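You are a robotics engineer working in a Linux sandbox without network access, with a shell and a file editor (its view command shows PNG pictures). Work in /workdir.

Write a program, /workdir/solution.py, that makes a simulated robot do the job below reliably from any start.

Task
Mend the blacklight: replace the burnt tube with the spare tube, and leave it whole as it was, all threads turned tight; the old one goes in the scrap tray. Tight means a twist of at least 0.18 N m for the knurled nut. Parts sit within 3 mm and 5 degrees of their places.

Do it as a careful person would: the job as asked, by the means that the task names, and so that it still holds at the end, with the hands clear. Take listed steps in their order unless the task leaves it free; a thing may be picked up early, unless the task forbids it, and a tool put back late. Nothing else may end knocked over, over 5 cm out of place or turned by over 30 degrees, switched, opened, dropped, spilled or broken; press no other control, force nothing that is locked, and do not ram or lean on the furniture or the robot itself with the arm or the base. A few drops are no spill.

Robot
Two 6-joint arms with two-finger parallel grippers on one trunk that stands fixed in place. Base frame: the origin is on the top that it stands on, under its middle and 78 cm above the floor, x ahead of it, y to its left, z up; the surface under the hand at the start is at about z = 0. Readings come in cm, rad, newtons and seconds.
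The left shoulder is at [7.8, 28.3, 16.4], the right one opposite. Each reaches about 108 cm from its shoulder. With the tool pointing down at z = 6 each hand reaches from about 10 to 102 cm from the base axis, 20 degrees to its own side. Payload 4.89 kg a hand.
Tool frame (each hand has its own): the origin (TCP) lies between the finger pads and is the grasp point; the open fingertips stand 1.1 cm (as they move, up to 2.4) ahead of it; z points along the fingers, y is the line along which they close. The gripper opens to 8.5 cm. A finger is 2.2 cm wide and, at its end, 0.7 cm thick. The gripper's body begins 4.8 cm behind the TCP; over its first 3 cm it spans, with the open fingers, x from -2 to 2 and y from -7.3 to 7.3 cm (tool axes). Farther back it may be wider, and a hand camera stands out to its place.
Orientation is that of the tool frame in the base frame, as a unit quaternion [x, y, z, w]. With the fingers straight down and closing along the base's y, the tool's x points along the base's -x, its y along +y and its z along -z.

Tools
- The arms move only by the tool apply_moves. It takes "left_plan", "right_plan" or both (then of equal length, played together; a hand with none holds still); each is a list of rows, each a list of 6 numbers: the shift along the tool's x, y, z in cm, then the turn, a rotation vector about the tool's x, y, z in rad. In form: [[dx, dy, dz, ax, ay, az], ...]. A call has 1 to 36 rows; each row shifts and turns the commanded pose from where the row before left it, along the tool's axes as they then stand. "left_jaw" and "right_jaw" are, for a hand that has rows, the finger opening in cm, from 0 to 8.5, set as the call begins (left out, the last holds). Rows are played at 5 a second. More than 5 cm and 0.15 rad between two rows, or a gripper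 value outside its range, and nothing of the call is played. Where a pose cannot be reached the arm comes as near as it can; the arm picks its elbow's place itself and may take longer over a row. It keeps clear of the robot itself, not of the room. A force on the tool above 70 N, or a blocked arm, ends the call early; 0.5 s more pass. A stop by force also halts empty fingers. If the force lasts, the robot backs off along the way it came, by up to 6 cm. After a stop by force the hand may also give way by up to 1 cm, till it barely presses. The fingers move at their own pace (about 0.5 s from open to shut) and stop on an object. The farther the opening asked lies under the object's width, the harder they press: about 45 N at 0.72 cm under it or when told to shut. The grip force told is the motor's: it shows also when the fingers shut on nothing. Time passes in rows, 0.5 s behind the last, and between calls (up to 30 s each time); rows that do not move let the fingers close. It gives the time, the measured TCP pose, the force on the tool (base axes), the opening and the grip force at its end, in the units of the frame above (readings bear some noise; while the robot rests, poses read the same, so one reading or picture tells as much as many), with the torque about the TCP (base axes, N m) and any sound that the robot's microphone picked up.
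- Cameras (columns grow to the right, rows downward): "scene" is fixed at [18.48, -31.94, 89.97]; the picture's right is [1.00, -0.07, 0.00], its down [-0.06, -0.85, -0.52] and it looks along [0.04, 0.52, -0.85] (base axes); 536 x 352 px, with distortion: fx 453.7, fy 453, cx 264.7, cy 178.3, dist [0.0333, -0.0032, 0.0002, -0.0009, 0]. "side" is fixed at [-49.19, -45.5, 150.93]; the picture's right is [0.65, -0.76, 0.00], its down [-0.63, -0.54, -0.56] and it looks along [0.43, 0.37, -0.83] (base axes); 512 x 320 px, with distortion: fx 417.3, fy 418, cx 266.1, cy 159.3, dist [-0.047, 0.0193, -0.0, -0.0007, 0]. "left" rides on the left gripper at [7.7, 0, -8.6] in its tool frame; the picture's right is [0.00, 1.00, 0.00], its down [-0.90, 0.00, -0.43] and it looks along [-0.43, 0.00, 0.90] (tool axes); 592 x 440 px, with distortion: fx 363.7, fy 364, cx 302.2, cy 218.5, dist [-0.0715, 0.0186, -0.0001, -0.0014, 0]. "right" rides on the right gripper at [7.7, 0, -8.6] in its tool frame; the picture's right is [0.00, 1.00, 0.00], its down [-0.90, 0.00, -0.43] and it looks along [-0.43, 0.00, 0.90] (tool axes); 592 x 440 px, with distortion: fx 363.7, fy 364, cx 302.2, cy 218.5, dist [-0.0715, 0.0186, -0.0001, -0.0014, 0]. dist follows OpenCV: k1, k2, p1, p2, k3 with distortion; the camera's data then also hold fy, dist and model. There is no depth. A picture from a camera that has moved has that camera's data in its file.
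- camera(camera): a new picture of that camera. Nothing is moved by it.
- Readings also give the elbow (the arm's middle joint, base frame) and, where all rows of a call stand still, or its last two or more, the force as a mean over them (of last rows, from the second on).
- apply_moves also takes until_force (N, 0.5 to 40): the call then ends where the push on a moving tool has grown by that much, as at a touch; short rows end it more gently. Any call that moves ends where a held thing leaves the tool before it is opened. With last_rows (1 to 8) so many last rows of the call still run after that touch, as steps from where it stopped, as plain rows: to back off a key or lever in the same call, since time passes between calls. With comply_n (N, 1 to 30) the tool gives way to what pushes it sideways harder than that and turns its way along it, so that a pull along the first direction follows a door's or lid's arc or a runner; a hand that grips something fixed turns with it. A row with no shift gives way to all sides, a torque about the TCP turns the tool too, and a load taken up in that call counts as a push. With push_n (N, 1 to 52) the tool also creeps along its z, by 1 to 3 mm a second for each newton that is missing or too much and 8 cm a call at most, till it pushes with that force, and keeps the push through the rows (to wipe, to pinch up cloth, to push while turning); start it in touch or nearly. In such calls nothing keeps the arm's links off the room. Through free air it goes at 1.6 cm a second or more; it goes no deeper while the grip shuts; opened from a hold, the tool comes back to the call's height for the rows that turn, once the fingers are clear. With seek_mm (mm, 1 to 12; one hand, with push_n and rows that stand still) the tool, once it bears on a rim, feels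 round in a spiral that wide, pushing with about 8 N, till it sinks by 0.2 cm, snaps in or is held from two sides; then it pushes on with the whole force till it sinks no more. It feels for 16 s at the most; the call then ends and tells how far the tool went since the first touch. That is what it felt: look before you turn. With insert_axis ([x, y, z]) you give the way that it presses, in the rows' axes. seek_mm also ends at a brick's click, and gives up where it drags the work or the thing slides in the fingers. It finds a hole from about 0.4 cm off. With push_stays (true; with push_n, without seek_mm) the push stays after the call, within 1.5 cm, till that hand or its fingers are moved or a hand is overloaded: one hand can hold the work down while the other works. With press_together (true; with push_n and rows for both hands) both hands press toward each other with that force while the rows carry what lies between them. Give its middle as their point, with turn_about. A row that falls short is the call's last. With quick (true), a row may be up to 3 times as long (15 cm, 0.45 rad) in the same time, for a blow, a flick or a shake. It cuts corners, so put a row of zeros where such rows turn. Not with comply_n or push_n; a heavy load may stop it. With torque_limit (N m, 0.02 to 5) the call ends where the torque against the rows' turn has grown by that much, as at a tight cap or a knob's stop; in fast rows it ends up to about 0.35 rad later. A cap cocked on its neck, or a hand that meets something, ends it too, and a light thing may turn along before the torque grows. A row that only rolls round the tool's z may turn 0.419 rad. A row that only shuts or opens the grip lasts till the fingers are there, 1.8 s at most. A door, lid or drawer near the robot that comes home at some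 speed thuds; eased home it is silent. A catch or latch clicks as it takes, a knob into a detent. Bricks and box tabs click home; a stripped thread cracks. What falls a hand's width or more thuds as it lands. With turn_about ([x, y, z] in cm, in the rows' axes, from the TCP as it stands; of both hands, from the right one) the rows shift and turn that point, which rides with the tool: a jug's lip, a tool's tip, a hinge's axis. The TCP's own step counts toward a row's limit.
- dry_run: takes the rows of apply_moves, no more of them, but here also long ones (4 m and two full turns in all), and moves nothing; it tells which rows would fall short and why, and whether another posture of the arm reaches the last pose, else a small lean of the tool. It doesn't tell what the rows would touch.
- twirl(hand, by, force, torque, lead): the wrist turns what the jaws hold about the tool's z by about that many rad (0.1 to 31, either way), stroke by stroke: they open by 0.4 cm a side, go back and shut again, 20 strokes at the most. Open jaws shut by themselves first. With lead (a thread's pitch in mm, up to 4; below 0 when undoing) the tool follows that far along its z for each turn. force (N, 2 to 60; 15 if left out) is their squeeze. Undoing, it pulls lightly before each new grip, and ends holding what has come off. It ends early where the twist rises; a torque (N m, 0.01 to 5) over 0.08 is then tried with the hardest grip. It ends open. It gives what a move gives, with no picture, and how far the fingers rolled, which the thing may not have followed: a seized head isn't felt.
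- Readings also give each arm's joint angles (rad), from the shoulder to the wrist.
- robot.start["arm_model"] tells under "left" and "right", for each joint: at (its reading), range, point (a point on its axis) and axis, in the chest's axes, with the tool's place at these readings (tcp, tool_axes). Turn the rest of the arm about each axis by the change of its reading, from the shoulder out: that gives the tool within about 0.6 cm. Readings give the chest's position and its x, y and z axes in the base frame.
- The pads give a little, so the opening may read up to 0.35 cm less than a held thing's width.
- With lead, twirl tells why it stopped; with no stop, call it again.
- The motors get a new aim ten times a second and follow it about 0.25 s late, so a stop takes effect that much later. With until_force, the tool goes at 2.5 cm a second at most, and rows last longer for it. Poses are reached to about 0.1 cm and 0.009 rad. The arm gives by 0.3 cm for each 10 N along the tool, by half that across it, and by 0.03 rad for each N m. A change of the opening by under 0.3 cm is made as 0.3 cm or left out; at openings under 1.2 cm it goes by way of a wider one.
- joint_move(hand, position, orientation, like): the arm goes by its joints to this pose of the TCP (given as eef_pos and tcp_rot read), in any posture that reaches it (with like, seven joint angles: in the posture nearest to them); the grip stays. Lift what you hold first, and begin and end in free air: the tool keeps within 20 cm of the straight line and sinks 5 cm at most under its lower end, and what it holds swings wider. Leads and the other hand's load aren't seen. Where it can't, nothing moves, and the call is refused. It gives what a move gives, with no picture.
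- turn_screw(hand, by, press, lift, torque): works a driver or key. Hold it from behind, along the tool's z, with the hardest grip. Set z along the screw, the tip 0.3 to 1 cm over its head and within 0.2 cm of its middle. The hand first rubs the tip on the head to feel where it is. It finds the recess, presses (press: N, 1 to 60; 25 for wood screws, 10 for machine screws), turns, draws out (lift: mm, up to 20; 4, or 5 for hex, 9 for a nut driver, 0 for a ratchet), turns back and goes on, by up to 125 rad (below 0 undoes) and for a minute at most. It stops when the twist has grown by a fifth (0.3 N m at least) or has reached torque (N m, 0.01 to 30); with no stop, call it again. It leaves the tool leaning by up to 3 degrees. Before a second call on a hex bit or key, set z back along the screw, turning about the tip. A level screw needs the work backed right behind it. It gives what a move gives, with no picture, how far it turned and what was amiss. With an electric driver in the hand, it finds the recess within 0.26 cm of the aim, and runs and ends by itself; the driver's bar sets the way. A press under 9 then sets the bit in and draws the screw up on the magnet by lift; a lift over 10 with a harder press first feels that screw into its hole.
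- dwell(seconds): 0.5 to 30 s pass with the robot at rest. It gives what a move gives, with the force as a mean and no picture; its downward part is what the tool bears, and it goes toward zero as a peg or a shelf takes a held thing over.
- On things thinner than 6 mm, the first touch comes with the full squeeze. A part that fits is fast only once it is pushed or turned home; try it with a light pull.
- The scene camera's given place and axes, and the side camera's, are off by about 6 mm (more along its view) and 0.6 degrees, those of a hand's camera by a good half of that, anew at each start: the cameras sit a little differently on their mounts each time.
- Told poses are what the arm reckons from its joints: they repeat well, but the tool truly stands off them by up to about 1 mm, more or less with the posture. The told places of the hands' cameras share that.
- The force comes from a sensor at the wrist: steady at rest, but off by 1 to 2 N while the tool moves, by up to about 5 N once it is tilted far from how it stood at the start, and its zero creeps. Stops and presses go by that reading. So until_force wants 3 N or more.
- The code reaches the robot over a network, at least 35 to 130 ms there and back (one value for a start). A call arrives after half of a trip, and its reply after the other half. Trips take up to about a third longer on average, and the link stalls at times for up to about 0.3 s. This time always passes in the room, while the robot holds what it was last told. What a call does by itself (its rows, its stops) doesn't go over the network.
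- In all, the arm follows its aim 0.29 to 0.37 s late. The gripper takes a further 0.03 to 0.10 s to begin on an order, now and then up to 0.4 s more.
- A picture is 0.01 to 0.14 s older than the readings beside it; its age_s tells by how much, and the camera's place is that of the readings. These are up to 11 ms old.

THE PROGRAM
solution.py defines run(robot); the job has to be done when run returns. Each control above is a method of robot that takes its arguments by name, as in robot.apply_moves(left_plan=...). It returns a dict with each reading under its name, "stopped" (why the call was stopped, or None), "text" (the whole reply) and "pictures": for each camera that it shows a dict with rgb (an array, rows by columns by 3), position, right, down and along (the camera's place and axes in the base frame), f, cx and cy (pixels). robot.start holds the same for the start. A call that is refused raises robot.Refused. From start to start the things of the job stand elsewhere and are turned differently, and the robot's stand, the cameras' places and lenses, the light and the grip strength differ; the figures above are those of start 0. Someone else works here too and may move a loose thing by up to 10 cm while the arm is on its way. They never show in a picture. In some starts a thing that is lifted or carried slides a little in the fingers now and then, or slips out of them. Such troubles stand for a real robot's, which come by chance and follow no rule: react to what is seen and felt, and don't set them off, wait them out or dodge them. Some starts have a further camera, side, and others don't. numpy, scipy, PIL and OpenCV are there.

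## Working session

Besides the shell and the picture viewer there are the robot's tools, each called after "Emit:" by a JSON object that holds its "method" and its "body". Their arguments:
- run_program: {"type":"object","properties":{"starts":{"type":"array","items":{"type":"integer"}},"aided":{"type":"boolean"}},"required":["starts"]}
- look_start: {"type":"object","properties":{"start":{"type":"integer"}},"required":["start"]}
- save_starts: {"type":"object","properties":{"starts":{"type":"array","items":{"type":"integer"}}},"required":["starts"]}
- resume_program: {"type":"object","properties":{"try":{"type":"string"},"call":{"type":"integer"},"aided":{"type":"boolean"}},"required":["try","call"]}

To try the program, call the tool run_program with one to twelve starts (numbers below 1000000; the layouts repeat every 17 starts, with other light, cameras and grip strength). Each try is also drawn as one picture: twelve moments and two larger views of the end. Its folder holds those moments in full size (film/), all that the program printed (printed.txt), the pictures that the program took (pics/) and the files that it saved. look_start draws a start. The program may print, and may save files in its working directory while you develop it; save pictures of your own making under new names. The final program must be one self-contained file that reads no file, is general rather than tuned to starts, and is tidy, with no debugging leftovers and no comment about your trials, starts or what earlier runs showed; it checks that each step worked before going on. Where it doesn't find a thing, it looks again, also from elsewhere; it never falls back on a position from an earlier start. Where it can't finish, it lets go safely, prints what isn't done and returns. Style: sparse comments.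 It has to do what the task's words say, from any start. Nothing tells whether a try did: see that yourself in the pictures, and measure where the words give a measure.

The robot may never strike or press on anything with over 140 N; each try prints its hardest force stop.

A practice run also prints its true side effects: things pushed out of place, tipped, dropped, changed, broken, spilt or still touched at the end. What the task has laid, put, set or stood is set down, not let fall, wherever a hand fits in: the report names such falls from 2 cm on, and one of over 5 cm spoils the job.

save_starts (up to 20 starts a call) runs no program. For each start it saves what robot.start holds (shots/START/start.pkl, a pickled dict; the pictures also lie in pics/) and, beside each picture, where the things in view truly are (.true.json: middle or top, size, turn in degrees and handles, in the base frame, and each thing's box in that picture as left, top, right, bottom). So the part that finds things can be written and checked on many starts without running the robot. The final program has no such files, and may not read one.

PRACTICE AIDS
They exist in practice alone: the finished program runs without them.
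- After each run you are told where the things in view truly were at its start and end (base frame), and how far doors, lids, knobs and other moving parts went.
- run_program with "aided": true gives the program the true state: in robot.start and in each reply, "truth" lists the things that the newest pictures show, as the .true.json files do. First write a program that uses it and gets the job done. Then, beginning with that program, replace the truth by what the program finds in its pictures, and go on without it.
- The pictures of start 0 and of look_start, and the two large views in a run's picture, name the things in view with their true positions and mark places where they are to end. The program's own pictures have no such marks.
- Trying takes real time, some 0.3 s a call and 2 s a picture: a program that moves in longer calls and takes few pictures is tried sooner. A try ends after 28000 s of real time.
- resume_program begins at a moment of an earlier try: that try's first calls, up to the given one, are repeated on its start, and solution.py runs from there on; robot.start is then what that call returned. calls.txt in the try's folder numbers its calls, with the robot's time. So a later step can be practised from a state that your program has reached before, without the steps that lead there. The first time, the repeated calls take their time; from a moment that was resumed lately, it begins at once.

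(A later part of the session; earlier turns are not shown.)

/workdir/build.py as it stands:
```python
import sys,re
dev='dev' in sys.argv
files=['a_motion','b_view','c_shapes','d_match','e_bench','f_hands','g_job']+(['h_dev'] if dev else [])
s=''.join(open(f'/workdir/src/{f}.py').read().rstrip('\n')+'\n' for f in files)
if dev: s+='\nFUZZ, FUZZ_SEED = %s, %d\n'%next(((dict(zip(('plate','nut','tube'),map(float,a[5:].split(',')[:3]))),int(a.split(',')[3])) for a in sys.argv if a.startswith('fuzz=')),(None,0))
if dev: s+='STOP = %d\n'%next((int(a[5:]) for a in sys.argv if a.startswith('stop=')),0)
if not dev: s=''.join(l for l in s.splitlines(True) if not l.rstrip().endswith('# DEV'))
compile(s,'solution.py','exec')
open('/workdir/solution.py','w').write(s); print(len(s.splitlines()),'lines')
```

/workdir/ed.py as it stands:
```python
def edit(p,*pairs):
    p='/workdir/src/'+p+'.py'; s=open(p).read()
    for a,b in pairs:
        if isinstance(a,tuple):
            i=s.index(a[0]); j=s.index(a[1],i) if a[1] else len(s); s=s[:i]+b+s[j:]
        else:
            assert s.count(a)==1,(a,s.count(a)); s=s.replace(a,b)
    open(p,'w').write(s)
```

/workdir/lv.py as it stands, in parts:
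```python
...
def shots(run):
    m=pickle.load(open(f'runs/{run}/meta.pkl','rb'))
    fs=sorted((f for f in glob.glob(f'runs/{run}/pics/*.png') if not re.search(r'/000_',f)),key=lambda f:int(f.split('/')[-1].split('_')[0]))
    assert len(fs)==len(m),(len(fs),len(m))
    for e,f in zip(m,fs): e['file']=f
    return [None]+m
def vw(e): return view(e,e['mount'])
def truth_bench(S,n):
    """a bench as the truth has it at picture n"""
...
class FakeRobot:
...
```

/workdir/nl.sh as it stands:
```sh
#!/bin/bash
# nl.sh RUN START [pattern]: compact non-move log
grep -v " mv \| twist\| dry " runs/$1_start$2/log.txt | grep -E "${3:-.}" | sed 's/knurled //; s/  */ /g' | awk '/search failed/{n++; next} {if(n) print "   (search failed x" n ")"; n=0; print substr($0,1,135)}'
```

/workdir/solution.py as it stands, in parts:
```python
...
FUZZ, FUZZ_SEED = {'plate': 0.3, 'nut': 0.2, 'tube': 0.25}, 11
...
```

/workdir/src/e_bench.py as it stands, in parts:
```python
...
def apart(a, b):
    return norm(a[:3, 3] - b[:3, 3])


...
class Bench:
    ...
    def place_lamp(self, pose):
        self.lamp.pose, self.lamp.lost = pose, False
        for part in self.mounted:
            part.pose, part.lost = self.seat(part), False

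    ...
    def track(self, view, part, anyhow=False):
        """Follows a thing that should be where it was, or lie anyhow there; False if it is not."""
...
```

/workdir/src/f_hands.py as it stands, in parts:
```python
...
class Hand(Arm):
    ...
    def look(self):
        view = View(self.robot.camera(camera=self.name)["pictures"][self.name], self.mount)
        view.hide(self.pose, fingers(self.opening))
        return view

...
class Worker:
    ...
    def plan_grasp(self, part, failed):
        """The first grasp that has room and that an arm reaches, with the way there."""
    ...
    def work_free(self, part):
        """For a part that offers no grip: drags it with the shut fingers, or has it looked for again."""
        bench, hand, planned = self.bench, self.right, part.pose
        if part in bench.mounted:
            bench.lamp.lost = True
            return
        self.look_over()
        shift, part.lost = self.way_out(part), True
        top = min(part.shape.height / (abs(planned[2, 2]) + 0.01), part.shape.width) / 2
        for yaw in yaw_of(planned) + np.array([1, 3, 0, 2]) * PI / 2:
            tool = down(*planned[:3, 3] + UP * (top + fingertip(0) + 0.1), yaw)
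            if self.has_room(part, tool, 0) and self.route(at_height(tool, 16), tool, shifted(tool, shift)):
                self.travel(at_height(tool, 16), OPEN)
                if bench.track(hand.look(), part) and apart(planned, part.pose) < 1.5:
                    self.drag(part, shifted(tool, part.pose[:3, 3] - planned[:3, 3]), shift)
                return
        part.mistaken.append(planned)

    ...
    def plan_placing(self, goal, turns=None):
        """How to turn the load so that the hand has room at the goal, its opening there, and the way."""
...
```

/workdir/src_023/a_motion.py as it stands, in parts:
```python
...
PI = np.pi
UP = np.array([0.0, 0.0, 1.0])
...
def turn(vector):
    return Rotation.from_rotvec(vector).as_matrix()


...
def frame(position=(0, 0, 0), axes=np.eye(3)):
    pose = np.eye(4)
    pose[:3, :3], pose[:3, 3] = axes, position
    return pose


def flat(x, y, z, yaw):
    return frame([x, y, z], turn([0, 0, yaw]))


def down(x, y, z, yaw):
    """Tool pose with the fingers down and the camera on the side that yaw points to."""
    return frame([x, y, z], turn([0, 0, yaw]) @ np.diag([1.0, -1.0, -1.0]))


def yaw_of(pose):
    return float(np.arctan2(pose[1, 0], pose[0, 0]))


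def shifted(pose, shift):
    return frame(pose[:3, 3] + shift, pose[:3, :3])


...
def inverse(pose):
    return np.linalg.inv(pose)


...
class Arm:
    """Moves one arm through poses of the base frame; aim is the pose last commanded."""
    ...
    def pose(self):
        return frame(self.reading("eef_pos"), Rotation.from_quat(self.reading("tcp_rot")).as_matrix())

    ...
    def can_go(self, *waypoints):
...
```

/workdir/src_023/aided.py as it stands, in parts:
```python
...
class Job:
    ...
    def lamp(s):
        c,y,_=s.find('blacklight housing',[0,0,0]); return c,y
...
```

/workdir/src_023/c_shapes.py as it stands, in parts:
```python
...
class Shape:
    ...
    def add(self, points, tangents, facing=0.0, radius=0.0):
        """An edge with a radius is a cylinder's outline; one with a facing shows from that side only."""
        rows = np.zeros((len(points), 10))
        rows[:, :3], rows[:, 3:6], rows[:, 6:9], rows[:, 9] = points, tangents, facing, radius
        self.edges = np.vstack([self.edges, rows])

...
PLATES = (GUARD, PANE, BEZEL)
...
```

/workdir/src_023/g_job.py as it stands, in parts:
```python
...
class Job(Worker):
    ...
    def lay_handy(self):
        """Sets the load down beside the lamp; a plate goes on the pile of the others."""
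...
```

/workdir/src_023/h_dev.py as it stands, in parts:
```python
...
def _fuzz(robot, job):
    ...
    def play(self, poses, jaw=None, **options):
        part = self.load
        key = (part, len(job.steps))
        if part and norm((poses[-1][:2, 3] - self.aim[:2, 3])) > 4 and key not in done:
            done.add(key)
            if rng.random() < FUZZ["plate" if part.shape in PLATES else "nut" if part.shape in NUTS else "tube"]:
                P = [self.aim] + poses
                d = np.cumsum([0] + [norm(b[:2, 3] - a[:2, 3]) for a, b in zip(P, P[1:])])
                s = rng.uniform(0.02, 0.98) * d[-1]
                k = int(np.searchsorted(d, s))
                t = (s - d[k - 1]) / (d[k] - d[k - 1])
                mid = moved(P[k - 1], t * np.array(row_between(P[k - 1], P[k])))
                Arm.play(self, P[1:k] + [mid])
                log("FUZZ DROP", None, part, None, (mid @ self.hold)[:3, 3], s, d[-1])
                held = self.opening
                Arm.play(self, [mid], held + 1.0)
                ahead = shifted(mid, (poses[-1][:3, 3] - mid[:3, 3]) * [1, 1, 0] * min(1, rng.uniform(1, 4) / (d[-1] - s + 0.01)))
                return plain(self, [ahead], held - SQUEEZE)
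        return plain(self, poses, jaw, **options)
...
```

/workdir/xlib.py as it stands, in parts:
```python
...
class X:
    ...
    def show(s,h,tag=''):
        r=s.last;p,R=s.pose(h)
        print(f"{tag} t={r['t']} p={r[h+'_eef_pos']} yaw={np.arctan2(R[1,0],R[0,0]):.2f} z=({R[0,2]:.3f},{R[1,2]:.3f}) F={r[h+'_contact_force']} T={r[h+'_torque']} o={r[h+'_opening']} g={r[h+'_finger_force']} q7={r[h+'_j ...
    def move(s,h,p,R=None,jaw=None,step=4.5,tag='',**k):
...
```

```bash
cd /workdir && cat > t50.py <<'E'
from t30 import *
Arm.can_go.__globals__["log_dry"]=lambda *a:None
seen=set()
for run in sorted(glob.glob('runs/022_*'))+sorted(glob.glob('runs/019_*')):
    k=int(run.split('start')[1])%17
    if k in seen: continue
    S=shots(run[5:]); out=[]
    for name,idx in (('take the lamp bezel off',2),('take the filter pane off',1),('take the tube guard off',0)):
        ns=[n for n in range(1,len(S)) if S[n]['tag']==name]
        if not ns: break
        n=ns[0]; w=Job(FakeRobot()); b=truth_bench(S,n); b.pillars=w.bench.pillars; w.bench=b; w.use=lambda h: setattr(w,'hand',h)
        if b.lamp.pose[1,0]>0: b.place_lamp(b.lamp.pose@flat(0,0,0,PI))
        w.right.aim=down(25,0,42,0); w.left.aim=down(28,22,40,0); b.overviews=[vw(S[n])]
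        p=b.plates[idx]; b.mounted.discard(p)
        for y,top,sg in ((6.0,0,-1),(3.9,.8,-1),(-6.0,0,1)):
            p.pose=b.lamp.pose@frame([0,y,top+p.shape.width/2],turn([sg*PI/2,0,0])); w.hand=w.right; w.right.load=None; p.lost=False
            g,_=w.plan_grasp(p,[]); s=f'{"R" if g.width<1 else "P"}{g.cost:.1f}{w.hand.name[0]}' if g else 'NONE'
            if g and g.width<1 and y==6:
                h=w.hand; h.load,h.hold=p,g.hold; h.aim=shifted(g.tool,UP*9); h.reply=dict(h.reply,**{h.name+'_opening':.85})
                res=[]
                def lay(base,seat,turns=None):
                    plan=w.plan_placing(base.pose@seat,turns); res.append(base.pose@seat)
                    return True if plan else None
                w.lay=lay; t0=time.time()
                try: w.lay_handy(); q=inverse(b.lamp.pose)@res[-1]; s+=f'>{len(res)}:{q[:3,3].round(0).astype(int)}{np.degrees(yaw_of(q)):.0f}'.replace(' ','_')
                except Trouble: s+='>NOROOM'
                h.load=None; h.reply=dict(h.reply,**{h.name+'_opening':8.5}); h.aim=down(25,0,42,0)
            out.append(s)
        out.append('|')
    else: seen.add(k); print(k,b.lamp.pose[:2,3].round(),*out,flush=True)
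E
timeout 570 python3 t50.py
```

```text
1 [13.  5.] R1.8r>1:[_0_10__0]0 NONE R1.8r | R1.8r>1:[_0_10__1]0 NONE R1.8r | R1.8r>1:[0_9_2]0 R1.8r R1.8r |
2 [18.  5.] R1.8r>1:[_0_10__0]0 NONE R1.8r | R1.8r>1:[0_9_1]0 NONE R1.8r | R1.8r>1:[0_9_2]0 R1.8r R1.8r |
3 [18.  0.] R1.8r>1:[_0_10__0]0 NONE R1.8r | R1.8r>1:[_0_10__1]0 NONE R1.8r | R1.8r>1:[_0_10__2]0 R1.8r R1.8r |
4 [18.  0.] R1.8r>1:[0_9_0]0 NONE R1.8r | R1.8r>1:[0_9_1]0 NONE R1.8r | R1.8r>1:[0_9_2]0 R1.8r R1.8r |
10 [13. 15.] R1.8r>1:[0_9_0]0 NONE R1.8r | R1.8r>1:[_0_10__1]0 NONE R1.8r | R1.8r>1:[0_9_2]-1 R1.8r R1.8r |
11 [18.  0.] R1.8r>1:[0_9_0]0 NONE R1.8r | R1.8r>1:[_0_10__1]0 NONE R1.8r | R1.8r>1:[_0_10__2]0 R1.8r R1.8r |
12 [18. -0.] R1.8r>1:[_0_10__0]0 P7.4r R1.8r | R1.8r>1:[_0_10__1]0 NONE R1.8r | R1.8r>1:[_0_10__2]0 R1.8r R1.8r |
13 [ 18. -10.] R1.8r>1:[_0_10__0]0 NONE R1.8r | R1.8r>1:[_0_10__1]0 NONE R1.8r | R1.8r>1:[_0_10__2]0 R1.8r R1.8r |
14 [18. 10.] R1.8r>1:[_0_10__0]0 NONE R1.8r | R1.8r>1:[0_9_1]0 NONE R1.8r | R1.8r>1:[0_9_2]0 R1.8r R1.8r |
15 [ 18. -10.] R1.8r>1:[0_9_0]0 NONE R1.8r | R1.8r>1:[_0_10__1]1 NONE R1.8r | R1.8r>1:[_0_10__2]0 R1.8r R1.8r |
16 [13.  0.] R1.8r>1:[_0_10__0]0 NONE R1.8r | R1.8r>1:[_0_10__1]0 NONE R1.8r | R1.8r>1:[_0_10__2]-1 R1.8r R1.8r |
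0 [18. 20.] R1.8r>1:[_0_10__0]0 NONE R1.8r | R1.8r>1:[_0_10__1]0 NONE R1.8r | R1.8r>1:[_0_10__2]0 R1.8r R1.8r |
5 [13.  5.] R1.8r>1:[_0_10__0]0 NONE R1.8r | R1.8r>1:[_0_10__1]0 NONE R1.8r | R1.8r>1:[_0_10__2]0 R1.8r R1.8r |
6 [13. 15.] R1.8r>1:[_0_10__0]0 NONE R1.8r | R1.8r>1:[_0_10__1]1 NONE R1.8r | R1.8r>1:[_0_10__2]0 R1.8r R1.8r |
7 [13.  0.] R1.8r>1:[_0_10__0]0 NONE R1.8r | R1.8r>1:[_0_10__1]0 NONE R1.8r | R1.8r>1:[_0_10__2]0 R1.8r R1.8r |
8 [18. 15.] R1.8r>1:[_0_10__0]0 NONE R1.8r | R1.8r>1:[_0_10__1]0 NONE R1.8r | R1.8r>1:[_0_10__2]1 R1.8r R1.8r |
9 [13.  5.] R1.8r>1:[_0_10__0]0 NONE R1.8r | R1.8r>1:[0_9_1]0 NONE R1.8r | R1.8r>1:[0_9_2]0 R1.8r R1.8r |
```

```bash
cd /workdir && python3 - <<'E'
from ed import edit
edit('f_hands',
 ("""                if bench.track(hand.look(), part) and apart(planned, part.pose) < 1.5:
""","""                standing = part.shape in PLATES and abs(planned[2, 1]) > 0.95
                if standing or bench.track(hand.look(), part) and apart(planned, part.pose) < 1.5:
"""))
edit('h_dev',
 ("""                k = int(np.searchsorted(d, s))
""","""                if FUZZ_SEED >= 1000 and part.shape in PLATES:
                    want = 2.89 + part.shape.width / 2 + rng.uniform(-0.7, 0.1)
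                    ys = np.array([(inverse(job.bench.lamp.pose) @ p @ self.hold)[1, 3] for p in P]) - want
                    cross = np.flatnonzero(ys[:-1] * ys[1:] < 0)
                    if len(cross):
                        c = cross[0]
                        s = d[c] + (d[c + 1] - d[c]) * ys[c] / (ys[c] - ys[c + 1])
                k = int(np.searchsorted(d, s))
"""))
E
python3 build.py dev fuzz=1,0,0,1001 stop=6
```

```text
2043 lines
```

Emit:
{"method": "run_program", "body": {"starts": [30,18,19,21,22,23,24,25,26,27], "aided": true}}

```text
start 30: the program ran to its end; ended at 392 s after 228 calls; force stops 0; side effects: none; picture: runs/024_start30/film.png
truly, at the start (base frame, cm): tube guard middle [18.0, -10.0, 5.0], turned -90.0 degrees; filter pane middle [18.0, -10.0, 5.8], turned -90.0 degrees; lamp bezel middle [18.0, -10.0, 6.7], turned -90.0 degrees; spare tube middle [22.5, 19.1, 1.1], turned 7.0 degrees; knurled nut middle [18.0, -1.0, 7.9], turned -90.0 degrees; knurled nut middle [18.0, -19.0, 7.9], turned -90.0 degrees; scrap top [25.0, -39.0, 0.4], turned -90.0 degrees; leaflet middle [42.6, -13.2, 13.3], turned -87.0 degrees; blacklight housing middle [18.0, -10.0, 3.9], turned -90.0 degrees
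truly, at the end (base frame, cm): tube guard middle [27.8, -10.4, 2.1], turned -90.0 degrees; filter pane middle [27.8, -10.3, 1.3], turned -91.0 degrees; lamp bezel middle [27.9, -10.3, 0.4], turned -90.0 degrees; spare tube middle [22.5, 19.1, 1.1], turned 7.0 degrees; knurled nut middle [25.8, 4.8, 0.8], turned -43.0 degrees; knurled nut middle [26.3, -23.6, 0.8], turned -13.0 degrees; burnt tube middle [18.0, -10.2, 3.2], turned -90.0 degrees; scrap top [25.0, -39.0, 0.4], turned -90.0 degrees; leaflet middle [42.6, -13.2, 13.3], turned -87.0 degrees; blacklight housing middle [18.0, -10.2, 3.9], turned -90.0 degrees; scrap tray middle [25.0, -39.0, 1.3], turned -90.0 degrees; tube cradle middle [14.4, 20.5, 1.1], turned -84.0 degrees
The blacklight is mended and the burnt tube lies in the scrap tray.

start 18: the program ran to its end; ended at 393 s after 213 calls; force stops 0; side effects: none; picture: runs/024_start18/film.png
truly, at the start (base frame, cm): tube guard middle [13.0, 5.0, 5.0], turned -90.0 degrees; filter pane middle [13.0, 5.0, 5.8], turned -90.0 degrees; lamp bezel middle [13.0, 5.0, 6.7], turned -90.0 degrees; spare tube middle [24.8, 26.2, 1.2], turned -41.0 degrees; knurled nut middle [13.0, 14.0, 7.9], turned -90.0 degrees; knurled nut middle [13.0, -4.0, 7.9], turned -90.0 degrees; scrap top [20.0, -24.0, 0.4], turned -90.0 degrees; leaflet middle [39.1, -4.9, 13.3], turned -96.0 degrees
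truly, at the end (base frame, cm): 
The blacklight is mended and the burnt tube lies in the scrap tray.

start 19: the program ran to its end; ended at 393 s after 213 calls; force stops 0; side effects: none; picture: runs/024_start19/film.png
truly, at the start (base frame, cm): tube guard middle [18.0, 5.0, 5.0], turned -90.0 degrees; filter pane middle [18.0, 5.0, 5.8], turned -90.0 degrees; lamp bezel middle [18.0, 5.0, 6.7], turned -90.0 degrees; spare tube middle [16.4, 29.8, 0.8], turned 141.0 degrees; knurled nut middle [18.0, 14.0, 7.9], turned -90.0 degrees; knurled nut middle [18.0, -4.0, 7.9], turned -90.0 degrees; scrap top [25.0, -24.0, 0.4], turned -90.0 degrees; leaflet middle [44.1, 11.7, 13.3], turned -90.0 degrees
truly, at the end (base frame, cm): 
The blacklight is mended and the burnt tube lies in the scrap tray.

start 21: the program ran to its end; ended at 385 s after 213 calls; force stops 0; side effects: none; picture: runs/024_start21/film.png
truly, at the start (base frame, cm): tube guard middle [18.0, 0.0, 5.0], turned -90.0 degrees; filter pane middle [18.0, 0.0, 5.8], turned -90.0 degrees; lamp bezel middle [18.0, 0.0, 6.7], turned -90.0 degrees; spare tube middle [13.2, 21.4, 0.8], turned -125.0 degrees; knurled nut middle [18.0, 9.0, 7.9], turned -90.0 degrees; knurled nut middle [18.0, -9.0, 7.9], turned -90.0 degrees; scrap top [25.0, -29.0, 0.4], turned -90.0 degrees; leaflet middle [42.1, 9.7, 13.3], turned -94.0 degrees; scrap tray middle [25.0, -29.0, 1.3], turned -90.0 degrees; tube cradle middle [26.0, 28.0, 1.1], turned -90.0 degrees
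truly, at the end (base frame, cm): 
The blacklight is mended and the burnt tube lies in the scrap tray.

start 22: the program ran to its end; ended at 327 s after 192 calls; force stops 0; side effects: none; picture: runs/024_start22/film.png
truly, at the start (base frame, cm): tube guard middle [13.0, 5.0, 5.0], turned -90.0 degrees; filter pane middle [13.0, 5.0, 5.8], turned -90.0 degrees; lamp bezel middle [13.0, 5.0, 6.7], turned -90.0 degrees; spare tube middle [8.1, 26.4, 0.8], turned 12.0 degrees; knurled nut middle [13.0, 14.0, 7.9], turned -90.0 degrees; knurled nut middle [13.0, -4.0, 7.9], turned -90.0 degrees; scrap top [20.0, -24.0, 0.4], turned -90.0 degrees
truly, at the end (base frame, cm): 
Stopped, because there is no room to set the tube guard down. Not done: take the tube guard off.

start 23: the program ran to its end; ended at 412 s after 234 calls; force stops 0; side effects: none; picture: runs/024_start23/film.png
truly, at the start (base frame, cm): tube guard middle [13.0, 15.0, 5.0], turned -90.0 degrees; filter pane middle [13.0, 15.0, 5.8], turned -90.0 degrees; lamp bezel middle [13.0, 15.0, 6.7], turned -90.0 degrees; spare tube middle [25.7, 51.0, 0.8], turned -88.0 degrees; knurled nut middle [13.0, 24.0, 7.9], turned -90.0 degrees; knurled nut middle [13.0, 6.0, 7.9], turned -90.0 degrees; scrap top [20.0, -14.0, 0.4], turned -90.0 degrees; tube cradle middle [21.0, 43.0, 1.1], turned -90.0 degrees
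truly, at the end (base frame, cm): 
The blacklight is mended and the burnt tube lies in the scrap tray.

start 24: the program ran to its end; ended at 1467 s after 1564 calls; force stops 0; side effects: none; picture: runs/024_start24/film.png
truly, at the start (base frame, cm): tube guard middle [13.0, 0.0, 5.0], turned -90.0 degrees; filter pane middle [13.0, 0.0, 5.8], turned -90.0 degrees; lamp bezel middle [13.0, 0.0, 6.7], turned -90.0 degrees; spare tube middle [17.6, 16.7, 0.8], turned -170.0 degrees; knurled nut middle [13.0, 9.0, 7.9], turned -90.0 degrees; knurled nut middle [13.0, -9.0, 7.9], turned -90.0 degrees; scrap top [20.0, -29.0, 0.4], turned -90.0 degrees; leaflet middle [38.6, -1.2, 13.3], turned -84.0 degrees; scrap tray middle [20.0, -29.0, 1.3], turned -90.0 degrees
truly, at the end (base frame, cm): tube guard middle [13.0, 0.0, 5.0], turned -90.0 degrees; filter pane middle [13.0, 0.0, 5.9], turned -90.0 degrees; lamp bezel middle [13.0, 0.0, 6.7], turned -90.0 degrees; spare tube middle [18.4, 13.0, 0.8], turned 176.0 degrees; knurled nut middle [9.5, 32.2, 1.3], turned 47.0 degrees; knurled nut middle [11.4, -15.5, 0.8], turned -43.0 degrees; scrap top [20.0, -29.0, 0.4], turned -90.0 degrees; leaflet middle [38.6, -1.2, 13.3], turned -84.0 degrees; blacklight housing middle [13.0, 0.0, 3.9], turned -90.0 degrees
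Stopped, because the knurled nut could not be gripped. Not done: take a nut off; take the lamp bezel off; take the filter pane off; take the tube guard off.

start 25: the program ran to its end; ended at 389 s after 219 calls; force stops 0; side effects: none; picture: runs/024_start25/film.png
truly, at the start (base frame, cm): tube guard middle [18.0, 15.0, 5.0], turned -90.0 degrees; filter pane middle [18.0, 15.0, 5.8], turned -90.0 degrees; lamp bezel middle [18.0, 15.0, 6.7], turned -90.0 degrees; spare tube middle [18.5, 43.0, 0.8], turned 81.0 degrees; knurled nut middle [18.0, 24.0, 7.9], turned -90.0 degrees; knurled nut middle [18.0, 6.0, 7.9], turned -90.0 degrees; scrap top [25.0, -14.0, 0.4], turned -90.0 degrees; leaflet middle [43.6, 15.2, 13.3], turned -93.0 degrees; tube cradle middle [26.0, 43.0, 1.1], turned -90.0 degrees; blacklight housing middle [18.0, 15.0, 3.9], turned -90.0 degrees; scrap tray middle [25.0, -14.0, 1.3], turned -90.0 degrees
truly, at the end (base frame, cm): tube guard middle [27.8, 15.2, 2.1], turned -90.0 degrees; filter pane middle [27.7, 15.2, 1.3], turned -90.0 degrees; lamp bezel middle [27.8, 15.2, 0.4], turned -90.0 degrees; spare tube middle [18.5, 43.0, 0.8], turned 81.0 degrees; knurled nut middle [25.7, 30.0, 0.8], turned -43.0 degrees; knurled nut middle [26.2, 0.9, 0.8], turned -43.0 degrees; burnt tube middle [18.0, 15.0, 3.2], turned -90.0 degrees; scrap top [25.0, -14.0, 0.4], turned -90.0 degrees; blacklight housing middle [18.0, 15.0, 3.9], turned -90.0 degrees; leaflet middle [43.6, 15.2, 13.3], turned -93.0 degrees; scrap tray middle [25.0, -14.0, 1.3], turned -90.0 degrees; tube cradle middle [26.0, 43.0, 1.1], turned -90.0 degrees
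The blacklight is mended and the burnt tube lies in the scrap tray.

start 26: the program ran to its end; ended at 409 s after 222 calls; force stops 0; side effects: none; picture: runs/024_start26/film.png
truly, at the start (base frame, cm): tube guard middle [13.0, 5.0, 5.0], turned -90.0 degrees; filter pane middle [13.0, 5.0, 5.8], turned -90.0 degrees; lamp bezel middle [13.0, 5.0, 6.7], turned -90.0 degrees; spare tube middle [9.3, 29.6, 0.8], turned -13.0 degrees; knurled nut middle [13.0, 14.0, 7.9], turned -90.0 degrees; knurled nut middle [13.0, -4.0, 7.9], turned -90.0 degrees; scrap top [20.0, -24.0, 0.4], turned -90.0 degrees; leaflet middle [37.4, 7.4, 13.3], turned -93.0 degrees; tube cradle middle [21.0, 33.0, 1.1], turned -90.0 degrees
truly, at the end (base frame, cm): 
Stopped, because there is no room to set the tube guard down. Not done: take the tube guard off.

start 27: the program ran to its end; ended at 342 s after 200 calls; force stops 0; side effects: none; picture: runs/024_start27/film.png
truly, at the start (base frame, cm): tube guard middle [13.0, 15.0, 5.0], turned -90.0 degrees; filter pane middle [13.0, 15.0, 5.8], turned -90.0 degrees; lamp bezel middle [13.0, 15.0, 6.7], turned -90.0 degrees; spare tube middle [3.2, 21.4, 0.8], turned 90.0 degrees; knurled nut middle [13.0, 24.0, 7.9], turned -90.0 degrees; knurled nut middle [13.0, 6.0, 7.9], turned -90.0 degrees; scrap top [20.0, -14.0, 0.4], turned -90.0 degrees; leaflet middle [36.6, 21.8, 13.3], turned -91.0 degrees; tube cradle middle [21.0, 43.0, 1.1], turned -90.0 degrees
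truly, at the end (base frame, cm): tube guard middle [18.4, 15.5, 2.0], turned -90.0 degrees; filter pane middle [23.5, 15.2, 1.3], turned -90.0 degrees; lamp bezel middle [23.2, 15.1, 0.4], turned -90.0 degrees; spare tube middle [3.2, 21.4, 0.8], turned 90.0 degrees; knurled nut middle [21.0, 29.6, 0.8], turned -43.0 degrees; knurled nut middle [21.0, 1.6, 0.8], turned -43.0 degrees; burnt tube middle [13.0, 15.0, 3.2], turned -90.0 degrees; scrap top [20.0, -14.0, 0.4], turned -90.0 degrees; blacklight housing middle [13.0, 15.0, 3.9], turned -90.0 degrees; leaflet middle [36.6, 21.8, 13.3], turned -91.0 degrees; scrap tray middle [20.0, -14.0, 1.3], turned -90.0 degrees
Stopped, because there is no room to set the tube guard down. Not done: take the tube guard off.
```

```bash
cd /workdir; for s in 22 27; do echo == $s; ./nl.sh 024 $s | sed -n '/guard off/,$p' | cut -c1-230 | awk '!/ dry /|| c++<4' | head -24; done; echo == 24; ./nl.sh 024 24 | sed -n '/SLIP/,$p' | cut -c1-200 | awk '!/ dry /|| c++<6' | head -50
```

```text
== 22
 302.8 STEP take the tube guard off
 306.2 leaflet leaflet #37 ok e0.68 c0.67 s1.00 at [36.7 10.49 0. ] y-92.8 t0.0
 306.2 track filter pane #37 ok e0.74 c0.98 s1.00 at [ 9.66 -18.03 0.45] y-89.9 t0.0
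 306.2 grasp tube guard right 0.000 6.600 [-3. -0. 1.85]
 309.8 lamp blacklight #38 ok e0.98 c0.80 s1.00 at [12.96 5.02 0. ] y-90.0 t0.0
 317.4 hold tube guard #39 ok e0.69 c0.98 s0.58 at [12.96 5. 9. ] y-90.0 t0.4 rel [-2.97 0.01 1.96]
 317.4 LAY HANDY tube guard
 317.4 TROUBLE there is no room to set the tube guard down
== 27
 289.5 STEP take the tube guard off
 293.1 leaflet leaflet #35 ok e0.69 c0.70 s1.00 at [36.61 21.94 0. ] y-91.0 t0.0 ERR [ 0.01 0.14 -13.3 ] -0.0 tt0
 293.1 track filter pane #35 ok e0.91 c0.98 s1.00 at [22.96 15.26 1.25] y-92.2 t0.0 ERR [-0.04 0.06 -0.05] -0.2 tt180
 293.1 grasp tube guard right 0.000 6.600 [-3. -0. 1.85]
 296.8 lamp blacklight #36 ok e0.99 c0.82 s1.00 at [13.06 15.01 0. ] y-89.9 t0.0 ERR [0.06 0.01 0. ] 0.1 tt0
 304.5 hold tube guard #37 ok e0.65 c0.98 s0.57 at [13.08 14.98 9.07] y-90.0 t0.0 ERR [ 0.08 -0.02 -0.03] 0.0 tt0 rel [-2.98 -0.02 1.87
 304.5 LAY HANDY tube guard
 304.5 FUZZ DROP tube guard [18.33 15.13 9.1 ] 5.186 9.768
 309.8 SLIP
 312.4 search tube guard #38 ok e0.64 c0.99 s1.00 at [18.04 15.38 2.43] y-91.3 t52.8
 312.4 refresh filter pane #38 ok e0.87 c0.98 s0.90 at [23.1 15.24 1.25] y-92.2 t0.0
 312.4 refresh nut/U #38 ok e0.80 c0.97 s1.00 at [20.97 1.68 0.8 ] y-90.0 t0.0
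 312.4 refresh nut/U #38 ok e0.84 c0.97 s1.00 at [21.07 29.61 0.8 ] y-90.0 t0.0
 312.4 grasp tube guard right 4.586 3.300 [-0.56 -8.9 2.87]
 322.7 track tube guard #39 ok e0.61 c0.99 s0.95 at [18.12 15.48 2.37] y-90.8 t53.9
 329.7 hold tube guard #40 ok e0.78 c0.89 s0.36 at [18.44 15.49 6.8 ] y-90.6 t52.1 rel [-0.26 -8.91 2.74]
 329.7 LAY HANDY tube guard
 329.7 TROUBLE there is no room to set the tube guard down
== 24
 185.1 SLIP
 187.7 search nut/T #17 ok e0.67 c0.98 s1.00 at [ 9.41 32.4 1.3 ] y135.4 t0.0 ERR [-0.09 0.2 0. ] 0.0 tt90
 251.4 NO GRASP nut
 253.2 leaflet leaflet #18 ok e0.81 c0.75 s0.80 at [38.51 -0.97 0. ] y-84.3 t0.0 ERR [ -0.09 0.23 -13.3 ] -0.3 tt0
 257.1 search nut/T #19 ok e0.54 c0.93 s1.00 at [ 9.44 32.31 1.3 ] y135.5 t0.0 ERR [-0.06 0.11 0. ] 0.0 tt90
 321.0 NO GRASP nut
 322.8 leaflet leaflet #20 ok e0.80 c0.75 s0.79 at [38.5 -0.95 0. ] y-84.2 t0.0 ERR [ -0.1 0.25 -13.3 ] -0.2 tt0
 326.8 search nut/T #21 ok e0.59 c0.97 s1.00 at [ 9.43 32.34 1.3 ] y135.0 t0.0 ERR [-0.07 0.14 0. ] 0.0 tt90
 390.8 NO GRASP nut
 392.5 leaflet leaflet #22 ok e0.79 c0.77 s0.79 at [38.52 -1.22 0. ] y-84.1 t0.0 ERR [ -0.08 -0.02 -13.3 ] -0.1 tt0
 396.7 search nut/T #23 ok e0.63 c0.92 s1.00 at [ 9.33 32.45 1.3 ] y-38.1 t0.0 ERR [-0.17 0.25 0. ] -0.0 tt90
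 424.6 NO GRASP nut
 438.1 leaflet leaflet #24 ok e0.80 c0.75 s0.79 at [38.52 -1.21 0. ] y-84.1 t0.0 ERR [ -0.08 -0.01 -13.3 ] -0.1 tt0
   (search failed x6)
 504.2 search nut/T #31 ok e0.69 c0.95 s1.00 at [ 9.15 32.64 1.3 ] y-47.1 t0.0 ERR [-0.35 0.44 0. ] 0.0 tt90
 530.8 NO GRASP nut
 544.7 leaflet leaflet #32 ok e0.82 c0.77 s0.78 at [38.52 -1.25 0. ] y-84.1 t0.0 ERR [ -0.08 -0.05 -13.3 ] -0.1 tt0
   (search failed x17)
 731.1 search nut/T #50 ok e0.61 c0.94 s1.00 at [ 9.44 32.37 1.3 ] y139.1 t0.0 ERR [-0.06 0.17 0. ] -0.0 tt90
 796.4 NO GRASP nut
 798.5 leaflet leaflet #51 ok e0.82 c0.74 s0.78 at [38.54 -1.23 0. ] y-84.2 t0.0 ERR [ -0.06 -0.03 -13.3 ] -0.2 tt0
 802.5 search nut/T #52 ok e0.55 c0.93 s1.00 at [ 9.49 32.35 1.3 ] y139.7 t0.0 ERR [-0.01 0.15 0. ] -0.0 tt90
 866.4 NO GRASP nut
 868.4 leaflet leaflet #53 ok e0.82 c0.74 s0.79 at [38.47 -0.94 0. ] y-84.2 t0.0 ERR [ -0.13 0.26 -13.3 ] -0.2 tt0
 872.4 search nut/T #54 ok e0.54 c0.95 s1.00 at [ 9.45 32.38 1.3 ] y131.8 t0.0 ERR [-0.05 0.18 0. ] 0.0 tt90
 935.6 NO GRASP nut
 937.4 leaflet leaflet #55 ok e0.83 c0.73 s0.80 at [38.49 -0.94 0. ] y-84.2 t0.0 ERR [ -0.11 0.26 -13.3 ] -0.2 tt0
   (search failed x2)
 960.3 search nut/T #58 ok e0.68 c0.97 s1.00 at [ 9.46 32.38 1.3 ] y136.5 t0.0 ERR [-0.04 0.18 0. ] 0.0 tt90
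1023.6 NO GRASP nut
1025.4 leaflet leaflet #59 ok e0.82 c0.78 s0.79 at [38.52 -1.22 0. ] y-84.1 t0.0 ERR [ -0.08 -0.02 -13.3 ] -0.1 tt0
   (search failed x6)
1088.8 search nut/T #66 ok e0.66 c0.98 s1.00 at [ 9.3 32.43 1.3 ] y137.6 t0.0 ERR [-0.2 0.23 0. ] -0.0 tt90
1149.4 NO GRASP nut
1151.4 leaflet leaflet #67 ok e0.82 c0.77 s0.79 at [38.51 -1.21 0. ] y-84.1 t0.0 ERR [ -0.09 -0.01 -13.3 ] -0.1 tt0
   (search failed x17)
1329.8 search nut/T #85 ok e0.60 c0.94 s1.00 at [ 9.46 32.38 1.3 ] y137.1 t0.0 ERR [-0.04 0.18 0. ] -0.0 tt90
1393.5 NO GRASP nut
1395.5 leaflet leaflet #86 ok e0.83 c0.75 s0.79 at [38.48 -0.92 0. ] y-84.2 t0.0 ERR [ -0.12 0.28 -13.3 ] -0.2 tt0
1399.5 search nut/T #87 ok e0.57 c0.97 s1.00 at [ 9.46 32.34 1.3 ] y136.2 t0.0 ERR [-0.04 0.14 0. ] 0.0 tt90
1462.3 NO GRASP nut
1464.1 leaflet leaflet #88 ok e0.81 c0.78 s0.79 at [38.51 -1.22 0. ] y-84.1 t0.0 ERR [ -0.09 -0.02 -13.3 ] -0.1 tt0
1464.1 TROUBLE the nut could not be gripped
```

```bash
cd /workdir && for s in 30 18 19 21 22 23 25 26 27; do echo == $s; grep -A40 "FUZZ" runs/024_start$s/log.txt | grep "FUZZ\|search \(tube g\|filter\|lamp b\)\|DRAG\|MISSED\|NO GRASP" | sed 's/ ok / /; s/ERR.*tt/tt/; s/  */ /g' | cut -c1-110| paste -sd'|' | sed 's/FUZZ DROP/\n/g' | cut -c1-330; done
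```

```text
== 30
 208.8 
 lamp bezel [ 23.02 -10.35 9.11] 4.980 9.762| 215.1 search lamp bezel #22 e0.81 c0.99 s1.00 at [ 27.19 -10.6 0.4 ] y89.4 t0.0| 255.3 
 filter pane [ 23.04 -10.37 9.17] 4.896 9.744| 262.1 search filter pane #30 e0.86 c0.94 s1.00 at [26.81 -9.25 1.25] y-87.6 t0.0 tt180| 303.4 
 tube guard [ 23.28 -10.37 9.12] 5.202 9.797| 310.9 search tube guard #38 e0.76 c0.99 s1.00 at [ 23.53 -10.35 3.57] y-89.5 t30.5| 327.6 MISSED tube guard| 331.3 search tube guard #41 e0.75 c0.99 s1.00 at [ 24.09 -11.21 1.83] y-92.0 t10.0| 353.1 search tube guard #43 e0.75 c0.99 s1.00 at [ 24.07 -11.2 1.78] y-91.9 t9.7| 370.0 MIS
== 18
 213.2 
 lamp bezel [18.1 4.89 9.23] 5.069 9.574| 221.8 search lamp bezel #22 e0.82 c0.99 s1.00 at [22.42 4.79 0.4 ] y-92.9 t0.0 tt180| 263.9 
 filter pane [17.93 4.84 9.28] 4.830 9.457| 270.8 search filter pane #30 e0.83 c0.97 s1.00 at [21.75 4.9 1.25] y-87.6 t0.0 tt180| 315.1 
 tube guard [18.39 4.8 9.14] 5.387 9.523| 322.6 search tube guard #38 e0.76 c0.99 s1.00 at [18.96 4.89 1.75] y-90.5 t10.5 tt12| 344.3 search tube guard #40 e0.69 c0.99 s1.00 at [18.95 4.85 1.77] y-90.8 t11.4 tt12| 365.8 search tube guard #42 e0.71 c0.99 s1.00 at [18.97 4.86 1.74] y-90.7 t11.1 tt12
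== 19
 215.4 
 lamp bezel [22.63 4.86 9.15] 4.717 9.483| 222.6 search lamp bezel #22 e0.83 c0.99 s1.00 at [27.28 5.03 0.4 ] y-94.6 t0.0 tt180| 265.4 
 filter pane [22.89 4.93 9.23] 4.984 9.536| 272.2 search filter pane #30 e0.86 c0.95 s1.00 at [26.66 4.45 1.25] y-88.8 t0.0| 316.2 
 tube guard [23.19 5.22 9.12] 5.284 9.620| 323.9 search tube guard #38 e0.71 c0.99 s1.00 at [23.69 5.32 1.76] y-90.5 t10.3| 346.1 search tube guard #40 e0.63 c0.99 s1.00 at [23.68 5.28 1.75] y-90.8 t10.9| 367.3 search tube guard #42 e0.67 c0.99 s1.00 at [23.69 5.3 1.76] y-90.7 t10.6
== 21
 207.7 
 lamp bezel [22.78 0.01 9.34] 4.822 9.443| 215.6 search lamp bezel #22 e0.79 c0.99 s1.00 at [26.8 -0.06 0.4 ] y90.9 t0.0| 256.7 
 filter pane [22.98 0. 9.26] 5.038 9.532| 263.0 search filter pane #30 e0.88 c0.95 s1.00 at [26.67 -0.41 1.25] y89.0 t0.0 tt180| 305.0 
 tube guard [23.16 0. 9.12] 5.197 9.503| 311.9 search tube guard #38 e0.80 c0.99 s1.00 at [23.65 0.04 1.75] y-90.0 t11.0 tt11| 334.6 search tube guard #40 e0.76 c0.99 s1.00 at [23.68 0.05 1.75] y-89.7 t11.3 tt11| 354.1 search tube guard #42 e0.79 c0.99 s1.00 at [23.65 0. 1.71] y-90.3 t10.6 tt11
== 22
 206.3 
 lamp bezel [17.55 5.09 9.14] 4.591 9.648| 213.2 search lamp bezel #22 e0.84 c0.99 s1.00 at [20.97 5.06 0.4 ] y-87.8 t0.0 tt180| 259.0 
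 filter pane [18.36 5.09 9.17] 5.396 9.414| 265.9 search filter pane #30 e0.88 c0.96 s1.00 at [18.42 4.97 1.12] y-90.0 t15.4 tt17| 281.9 MISSED filter pane
== 23
 282.9 
 lamp bezel [17.32 15.08 9.14] 4.589 9.468| 289.6 search lamp bezel #31 e0.86 c0.99 s1.00 at [21.73 14.77 0.4 ] y-88.3 t0.0| 331.6 
 filter pane [17.77 15.06 9.24] 5.105 9.608| 337.8 search filter pane #39 e0.86 c0.98 s1.00 at [21.34 14.75 1.25] y92.7 t0.0 tt180| 380.2 
 tube guard [17.79 15.05 9.13] 5.029 9.512| 387.5 search tube guard #47 e0.87 c0.99 s1.00 at [18. 14.92 3.52] y-90.0 t31.1
== 25
 203.9 
 lamp bezel [23.1 15.09 9.15] 5.026 9.724| 210.1 search lamp bezel #22 e0.83 c0.99 s1.00 at [23.94 14.17 1. ] y-91.7 t20.7 tt15| 248.6 
 filter pane [22.92 15.04 9.19] 4.857 9.700| 255.4 search filter pane #30 e0.86 c0.96 s1.00 at [27.04 14.64 1.25] y-89.5 t0.0 tt180| 294.8 
 tube guard [23.3 15.08 9.13] 5.252 9.673| 302.3 search tube guard #38 e0.78 c0.99 s1.00 at [23.74 15.26 1.77] y-89.9 t10.3 tt11| 322.7 search tube guard #40 e0.76 c0.99 s1.00 at [23.79 15.22 1.77] y-90.1 t11.5 tt11| 343.5 search tube guard #42 e0.74 c0.99 s1.00 at [23.78 15.17 1.73] y-90.4 t10.8 tt11| 364.5 search tube guard #4
== 26
 212.3 
 lamp bezel [18.05 4.92 9.17] 4.862 9.417| 219.7 search lamp bezel #22 e0.75 c0.99 s1.00 at [22.39 4.68 0.4 ] y90.7 t0.0 tt180| 258.5 
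 filter pane [18.09 4.88 9.17] 4.927 9.550| 265.1 search filter pane #30 e0.88 c0.97 s1.00 at [22.11 5. 1.25] y90.1 t0.0 tt180| 308.2 
 tube guard [18.18 4.89 9.13] 4.933 9.509| 315.5 search tube guard #38 e0.73 c0.99 s1.00 at [18.58 4.84 3.47] y-90.6 t30.8| 334.4 MISSED tube guard| 338.4 search tube guard #41 e0.73 c0.99 s1.00 at [18.96 3.83 1.8 ] y-90.2 t10.3| 359.9 search tube guard #43 e0.72 c0.99 s1.00 at [18.97 3.87 1.79] y-90.1 t10.8| 380.3 search tube g
== 27
 208.3 
 lamp bezel [18.09 15.08 9.12] 5.012 9.520| 215.4 search lamp bezel #22 e0.85 c0.99 s1.00 at [22.29 15. 0.4 ] y-93.9 t0.0| 256.3 
 filter pane [17.91 15.1 9.33] 4.841 9.524| 263.7 search filter pane #30 e0.79 c0.98 s1.00 at [21.62 14.79 1.25] y89.1 t0.0 tt180| 304.5 
 tube guard [18.33 15.13 9.1 ] 5.186 9.768| 312.4 search tube guard #38 e0.64 c0.99 s1.00 at [18.04 15.38 2.43] y-91.3 t52.8
```

```bash
cd /workdir && grep -n " dry " runs/024_start24/log.txt | head -130 | awk 'NR%10==1' | cut -c1-330; echo; grep " dry " runs/024_start27/log.txt | tail -5 | cut -c1-300;  echo; sed -n '/FUZZ DROP tube guard/,$p' runs/024_start21/log.txt | grep -v " mv \|refresh" | cut -c1-200 | head -30;  echo; sed -n '/FUZZ DROP filter/,/guard off/p' runs/024_start22/log.txt | grep -v " mv \|refresh" | cut -c1-200 | head -30
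```

```text
80: 187.7    dry r [ 8.4  33.08  3.03] z[ 0.48 -0.32 -0.82] y130 n36 'right hand would fall short: row 21, 22, 23, 24, 25, 26, 27, 28, 29, 30, 31, 32, 33, 34, 35, 36 (row 21: the arm would meet the other arm; short by 0.6 cm and 0.105 rad; no clear posture reaches the last pose from here)'
90: 187.7    dry r [ 8.57 32.47  3.31] z[ 0.38 -0.03 -0.92] y131 n35 'right hand would fall short: row 24, 25, 26, 27, 28, 29, 30, 31, 32, 33, 34, 35 (row 24: the arm would meet the other arm; short by 0.4 cm and 0.087 rad; no clear posture reaches the last pose from here)'
100: 187.7    dry r [ 9.74 32.74  3.1 ] z[-0.18 -0.18 -0.97] y135 n33 'right hand would fall short: row 21, 22, 23, 24, 25, 26, 27, 28, 29, 30, 31, 32, 33 (row 21: the arm would meet the other arm; short by 0.6 cm and 0.14 rad; no clear posture reaches the last pose from here)'
110: 187.7    dry r [ 9.76 32.05  2.89] z[-0.21  0.21 -0.96] y-45 n12 "right hand would fall short: row 11, 12 (row 11: the arm would meet the robot's body; short by 2.3 cm and 0.0 rad; no clear posture reaches the last pose from here)"
124: 212.1    dry l [10.17 31.65  2.87] z[-0.4   0.4  -0.83] y135 n25 "left hand would fall short: row 25 (row 25: the arm would meet the robot's body; short by 3.2 cm and 0.0 rad; no clear posture reaches the last pose from here)"
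137: 224.1    dry r [ 9.96 32.18  3.05] z[-0.3   0.12 -0.95] y-47 n14 "right hand would fall short: row 13, 14 (row 13: the arm would meet the robot's body; short by 2.5 cm and 0.0 rad; no clear posture reaches the last pose from here)"
147: 224.1    dry r [ 9.41 32.4   3.37] z[ 0.  0. -1.] y135 n21 'right hand would fall short: row 17, 18, 19, 20, 21 (row 17: the arm would meet the other arm; short by 2.3 cm and 0.07 rad; no clear posture reaches the last pose from here)'
157: 224.1    dry r [ 9.74 32.74  3.1 ] z[-0.18 -0.18 -0.97] y-45 n14 'right hand would fall short: row 11, 12, 13, 14 (row 11: the arm would meet the other arm; short by 1.7 cm and 0.035 rad; no clear posture reaches the last pose from here)'
167: 224.1    dry r [ 9.97 32.97  3.3 ] z[-0.26 -0.26 -0.93] y-45 n14 'right hand would fall short: row 11, 12, 13, 14 (row 11: the arm would meet the other arm; short by 1.3 cm and 0.017 rad; no clear posture reaches the last pose from here)'
186: 253.2    dry r [12.41 32.4   5.15] z[ 0.  0. -1.] y45 n19 'right hand would fall short: row 14, 15, 16, 17, 18, 19 (row 14: the arm would meet the other arm; short by 3.3 cm and 0.0 rad; no clear posture reaches the last pose from here)'
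198: 257.1    dry r [ 9.21 32.86  3.05] z[ 0.12 -0.3  -0.95] y138 n36 'right hand would fall short: row 32, 33, 34, 35, 36 (row 32: the arm would meet the other arm; short by 3.5 cm and 0.0 rad; no clear posture reaches the last pose from here)'
208: 257.1    dry r [ 9.58 32.46  2.83] z[-0.09 -0.09 -0.99] y135 n36 'right hand would fall short: row 32, 33, 34, 35, 36 (row 32: the arm would meet the other arm; short by 0.7 cm and 0.0 rad; no clear posture reaches the last pose from here)'
218: 257.1    dry r [ 9.99 32.09  3.05] z[-0.3   0.12 -0.95] y133 n36 'right hand would fall short: row 34, 35, 36 (row 34: the arm would meet the other arm; short by 0.5 cm and 0.0 rad; no clear posture reaches the last pose from here)'

 329.7    dry r [20.89  6.38  3.99] z[ 0.76 -0.02 -0.65] y-2 n9 "right hand would fall short: row 8, 9 (row 8: the arm would meet the robot's body; short by 0.5 cm and 0.122 rad; no clear posture reaches the last pose from here; it does with the tool turned by [-0.175, 0.0, -0.192] rad about the bas
 329.7    dry r [20.89  6.38  3.99] z[ 0.76 -0.02 -0.65] y-2 n11 "right hand would fall short: row 9, 10, 11 (row 9: the arm would meet the robot's body; short by 0.0 cm and 0.07 rad; no clear posture reaches the last pose from here; it does with the tool turned by [-0.175, 0.0, -0.192] rad about th

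 305.0 FUZZ DROP tube guard [23.16  0.    9.12] 5.197 9.503
 309.3 SLIP
 311.9 search tube guard #38 ok e0.80 c0.99 s1.00 at [23.65  0.04  1.75] y-90.0 t11.0 ERR [-0.05  0.04 -0.15] -0.0 tt11
 311.9 grasp tube guard right 2.782 3.300 [-0.    8.9   2.27]
 328.1 track tube guard #39 BAD e0.49 c0.55 s0.78 at [24.    0.03  1.51] y-91.9 t13.2 ERR [ 0.3   0.03 -0.39] -1.9 tt11
 334.6 search tube guard #40 ok e0.76 c0.99 s1.00 at [23.68  0.05  1.75] y-89.7 t11.3 ERR [-0.02  0.05 -0.15] 0.3 tt11
 334.6 grasp tube guard right 2.771 3.300 [-0.   -8.9   2.27]
 347.9 track tube guard #41 BAD e0.59 c0.55 s0.76 at [23.68  0.03  1.87] y-89.9 t12.7 ERR [-0.02  0.03 -0.03] 0.1 tt11
 354.1 search tube guard #42 ok e0.79 c0.99 s1.00 at [23.65  0.    1.71] y-90.3 t10.6 ERR [-0.05  0.   -0.19] -0.3 tt11
 354.1 grasp tube guard right 3.514 3.300 [-0.   -8.9   2.27]
 364.3 track tube guard #43 ok e0.86 c0.99 s0.77 at [23.7   0.04  1.79] y-90.0 t11.7 ERR [ 0.    0.04 -0.11] 0.0 tt11
 371.1 hold tube guard #44 ok e0.81 c0.98 s0.40 at [23.66  0.04  9.6 ] y-90.0 t10.5 rel [-0.03 -8.91  2.34]
 371.1 LAY HANDY tube guard
 377.6 hold tube guard #45 ok e0.81 c0.98 s0.42 at [  7.08 -15.17  12.33] y90.0 t0.5 rel [-0.1  -8.87  2.42]
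 384.9 track tube guard #46 ok e0.81 c0.99 s1.00 at [  6.9  -15.11   0.4 ] y90.2 t0.0

 259.0 FUZZ DROP filter pane [18.36  5.09  9.17] 5.396 9.414
 263.3 SLIP
 265.9 search filter pane #30 ok e0.88 c0.96 s1.00 at [18.42  4.97  1.12] y-90.0 t15.4 ERR [-0.08 -0.03 -0.08] 0.0 tt17
 265.9 grasp filter pane right 3.762 3.700 [-0.13 -8.7   2.8 ]
 275.0 track filter pane #31 ok e0.87 c0.98 s0.92 at [18.46  5.    1.1 ] y-90.2 t16.6 ERR [-0.04 -0.   -0.1 ] -0.2 tt17
 281.9 MISSED filter pane
 283.5 track filter pane #32 ok e0.87 c0.98 s0.88 at [18.59  5.07  1.09] y-89.9 t16.7 ERR [-0.01  0.07 -0.01] 0.1 tt16
 283.5 grasp filter pane right 3.756 3.700 [-0.13  8.7   2.8 ]
 285.9 track filter pane #33 ok e0.82 c0.78 s0.92 at [18.63  5.07  1.19] y-89.9 t17.4 ERR [0.03 0.07 0.09] 0.1 tt16
 293.0 hold filter pane #34 ok e0.86 c0.90 s0.41 at [18.7   5.11  9.91] y-89.9 t15.8 rel [-0.05  8.67  2.78]
 293.0 LAY HANDY filter pane
 295.7 hold filter pane #35 ok e0.71 c0.88 s0.42 at [  9.87 -17.98   8.91] y-89.6 t2.6 rel [-0.05  8.65  3.02]
 302.8 track filter pane #36 ok e0.90 c0.75 s0.99 at [  9.72 -18.03   0.45] y-90.2 t0.0
 302.8 STEP take the tube guard off
```

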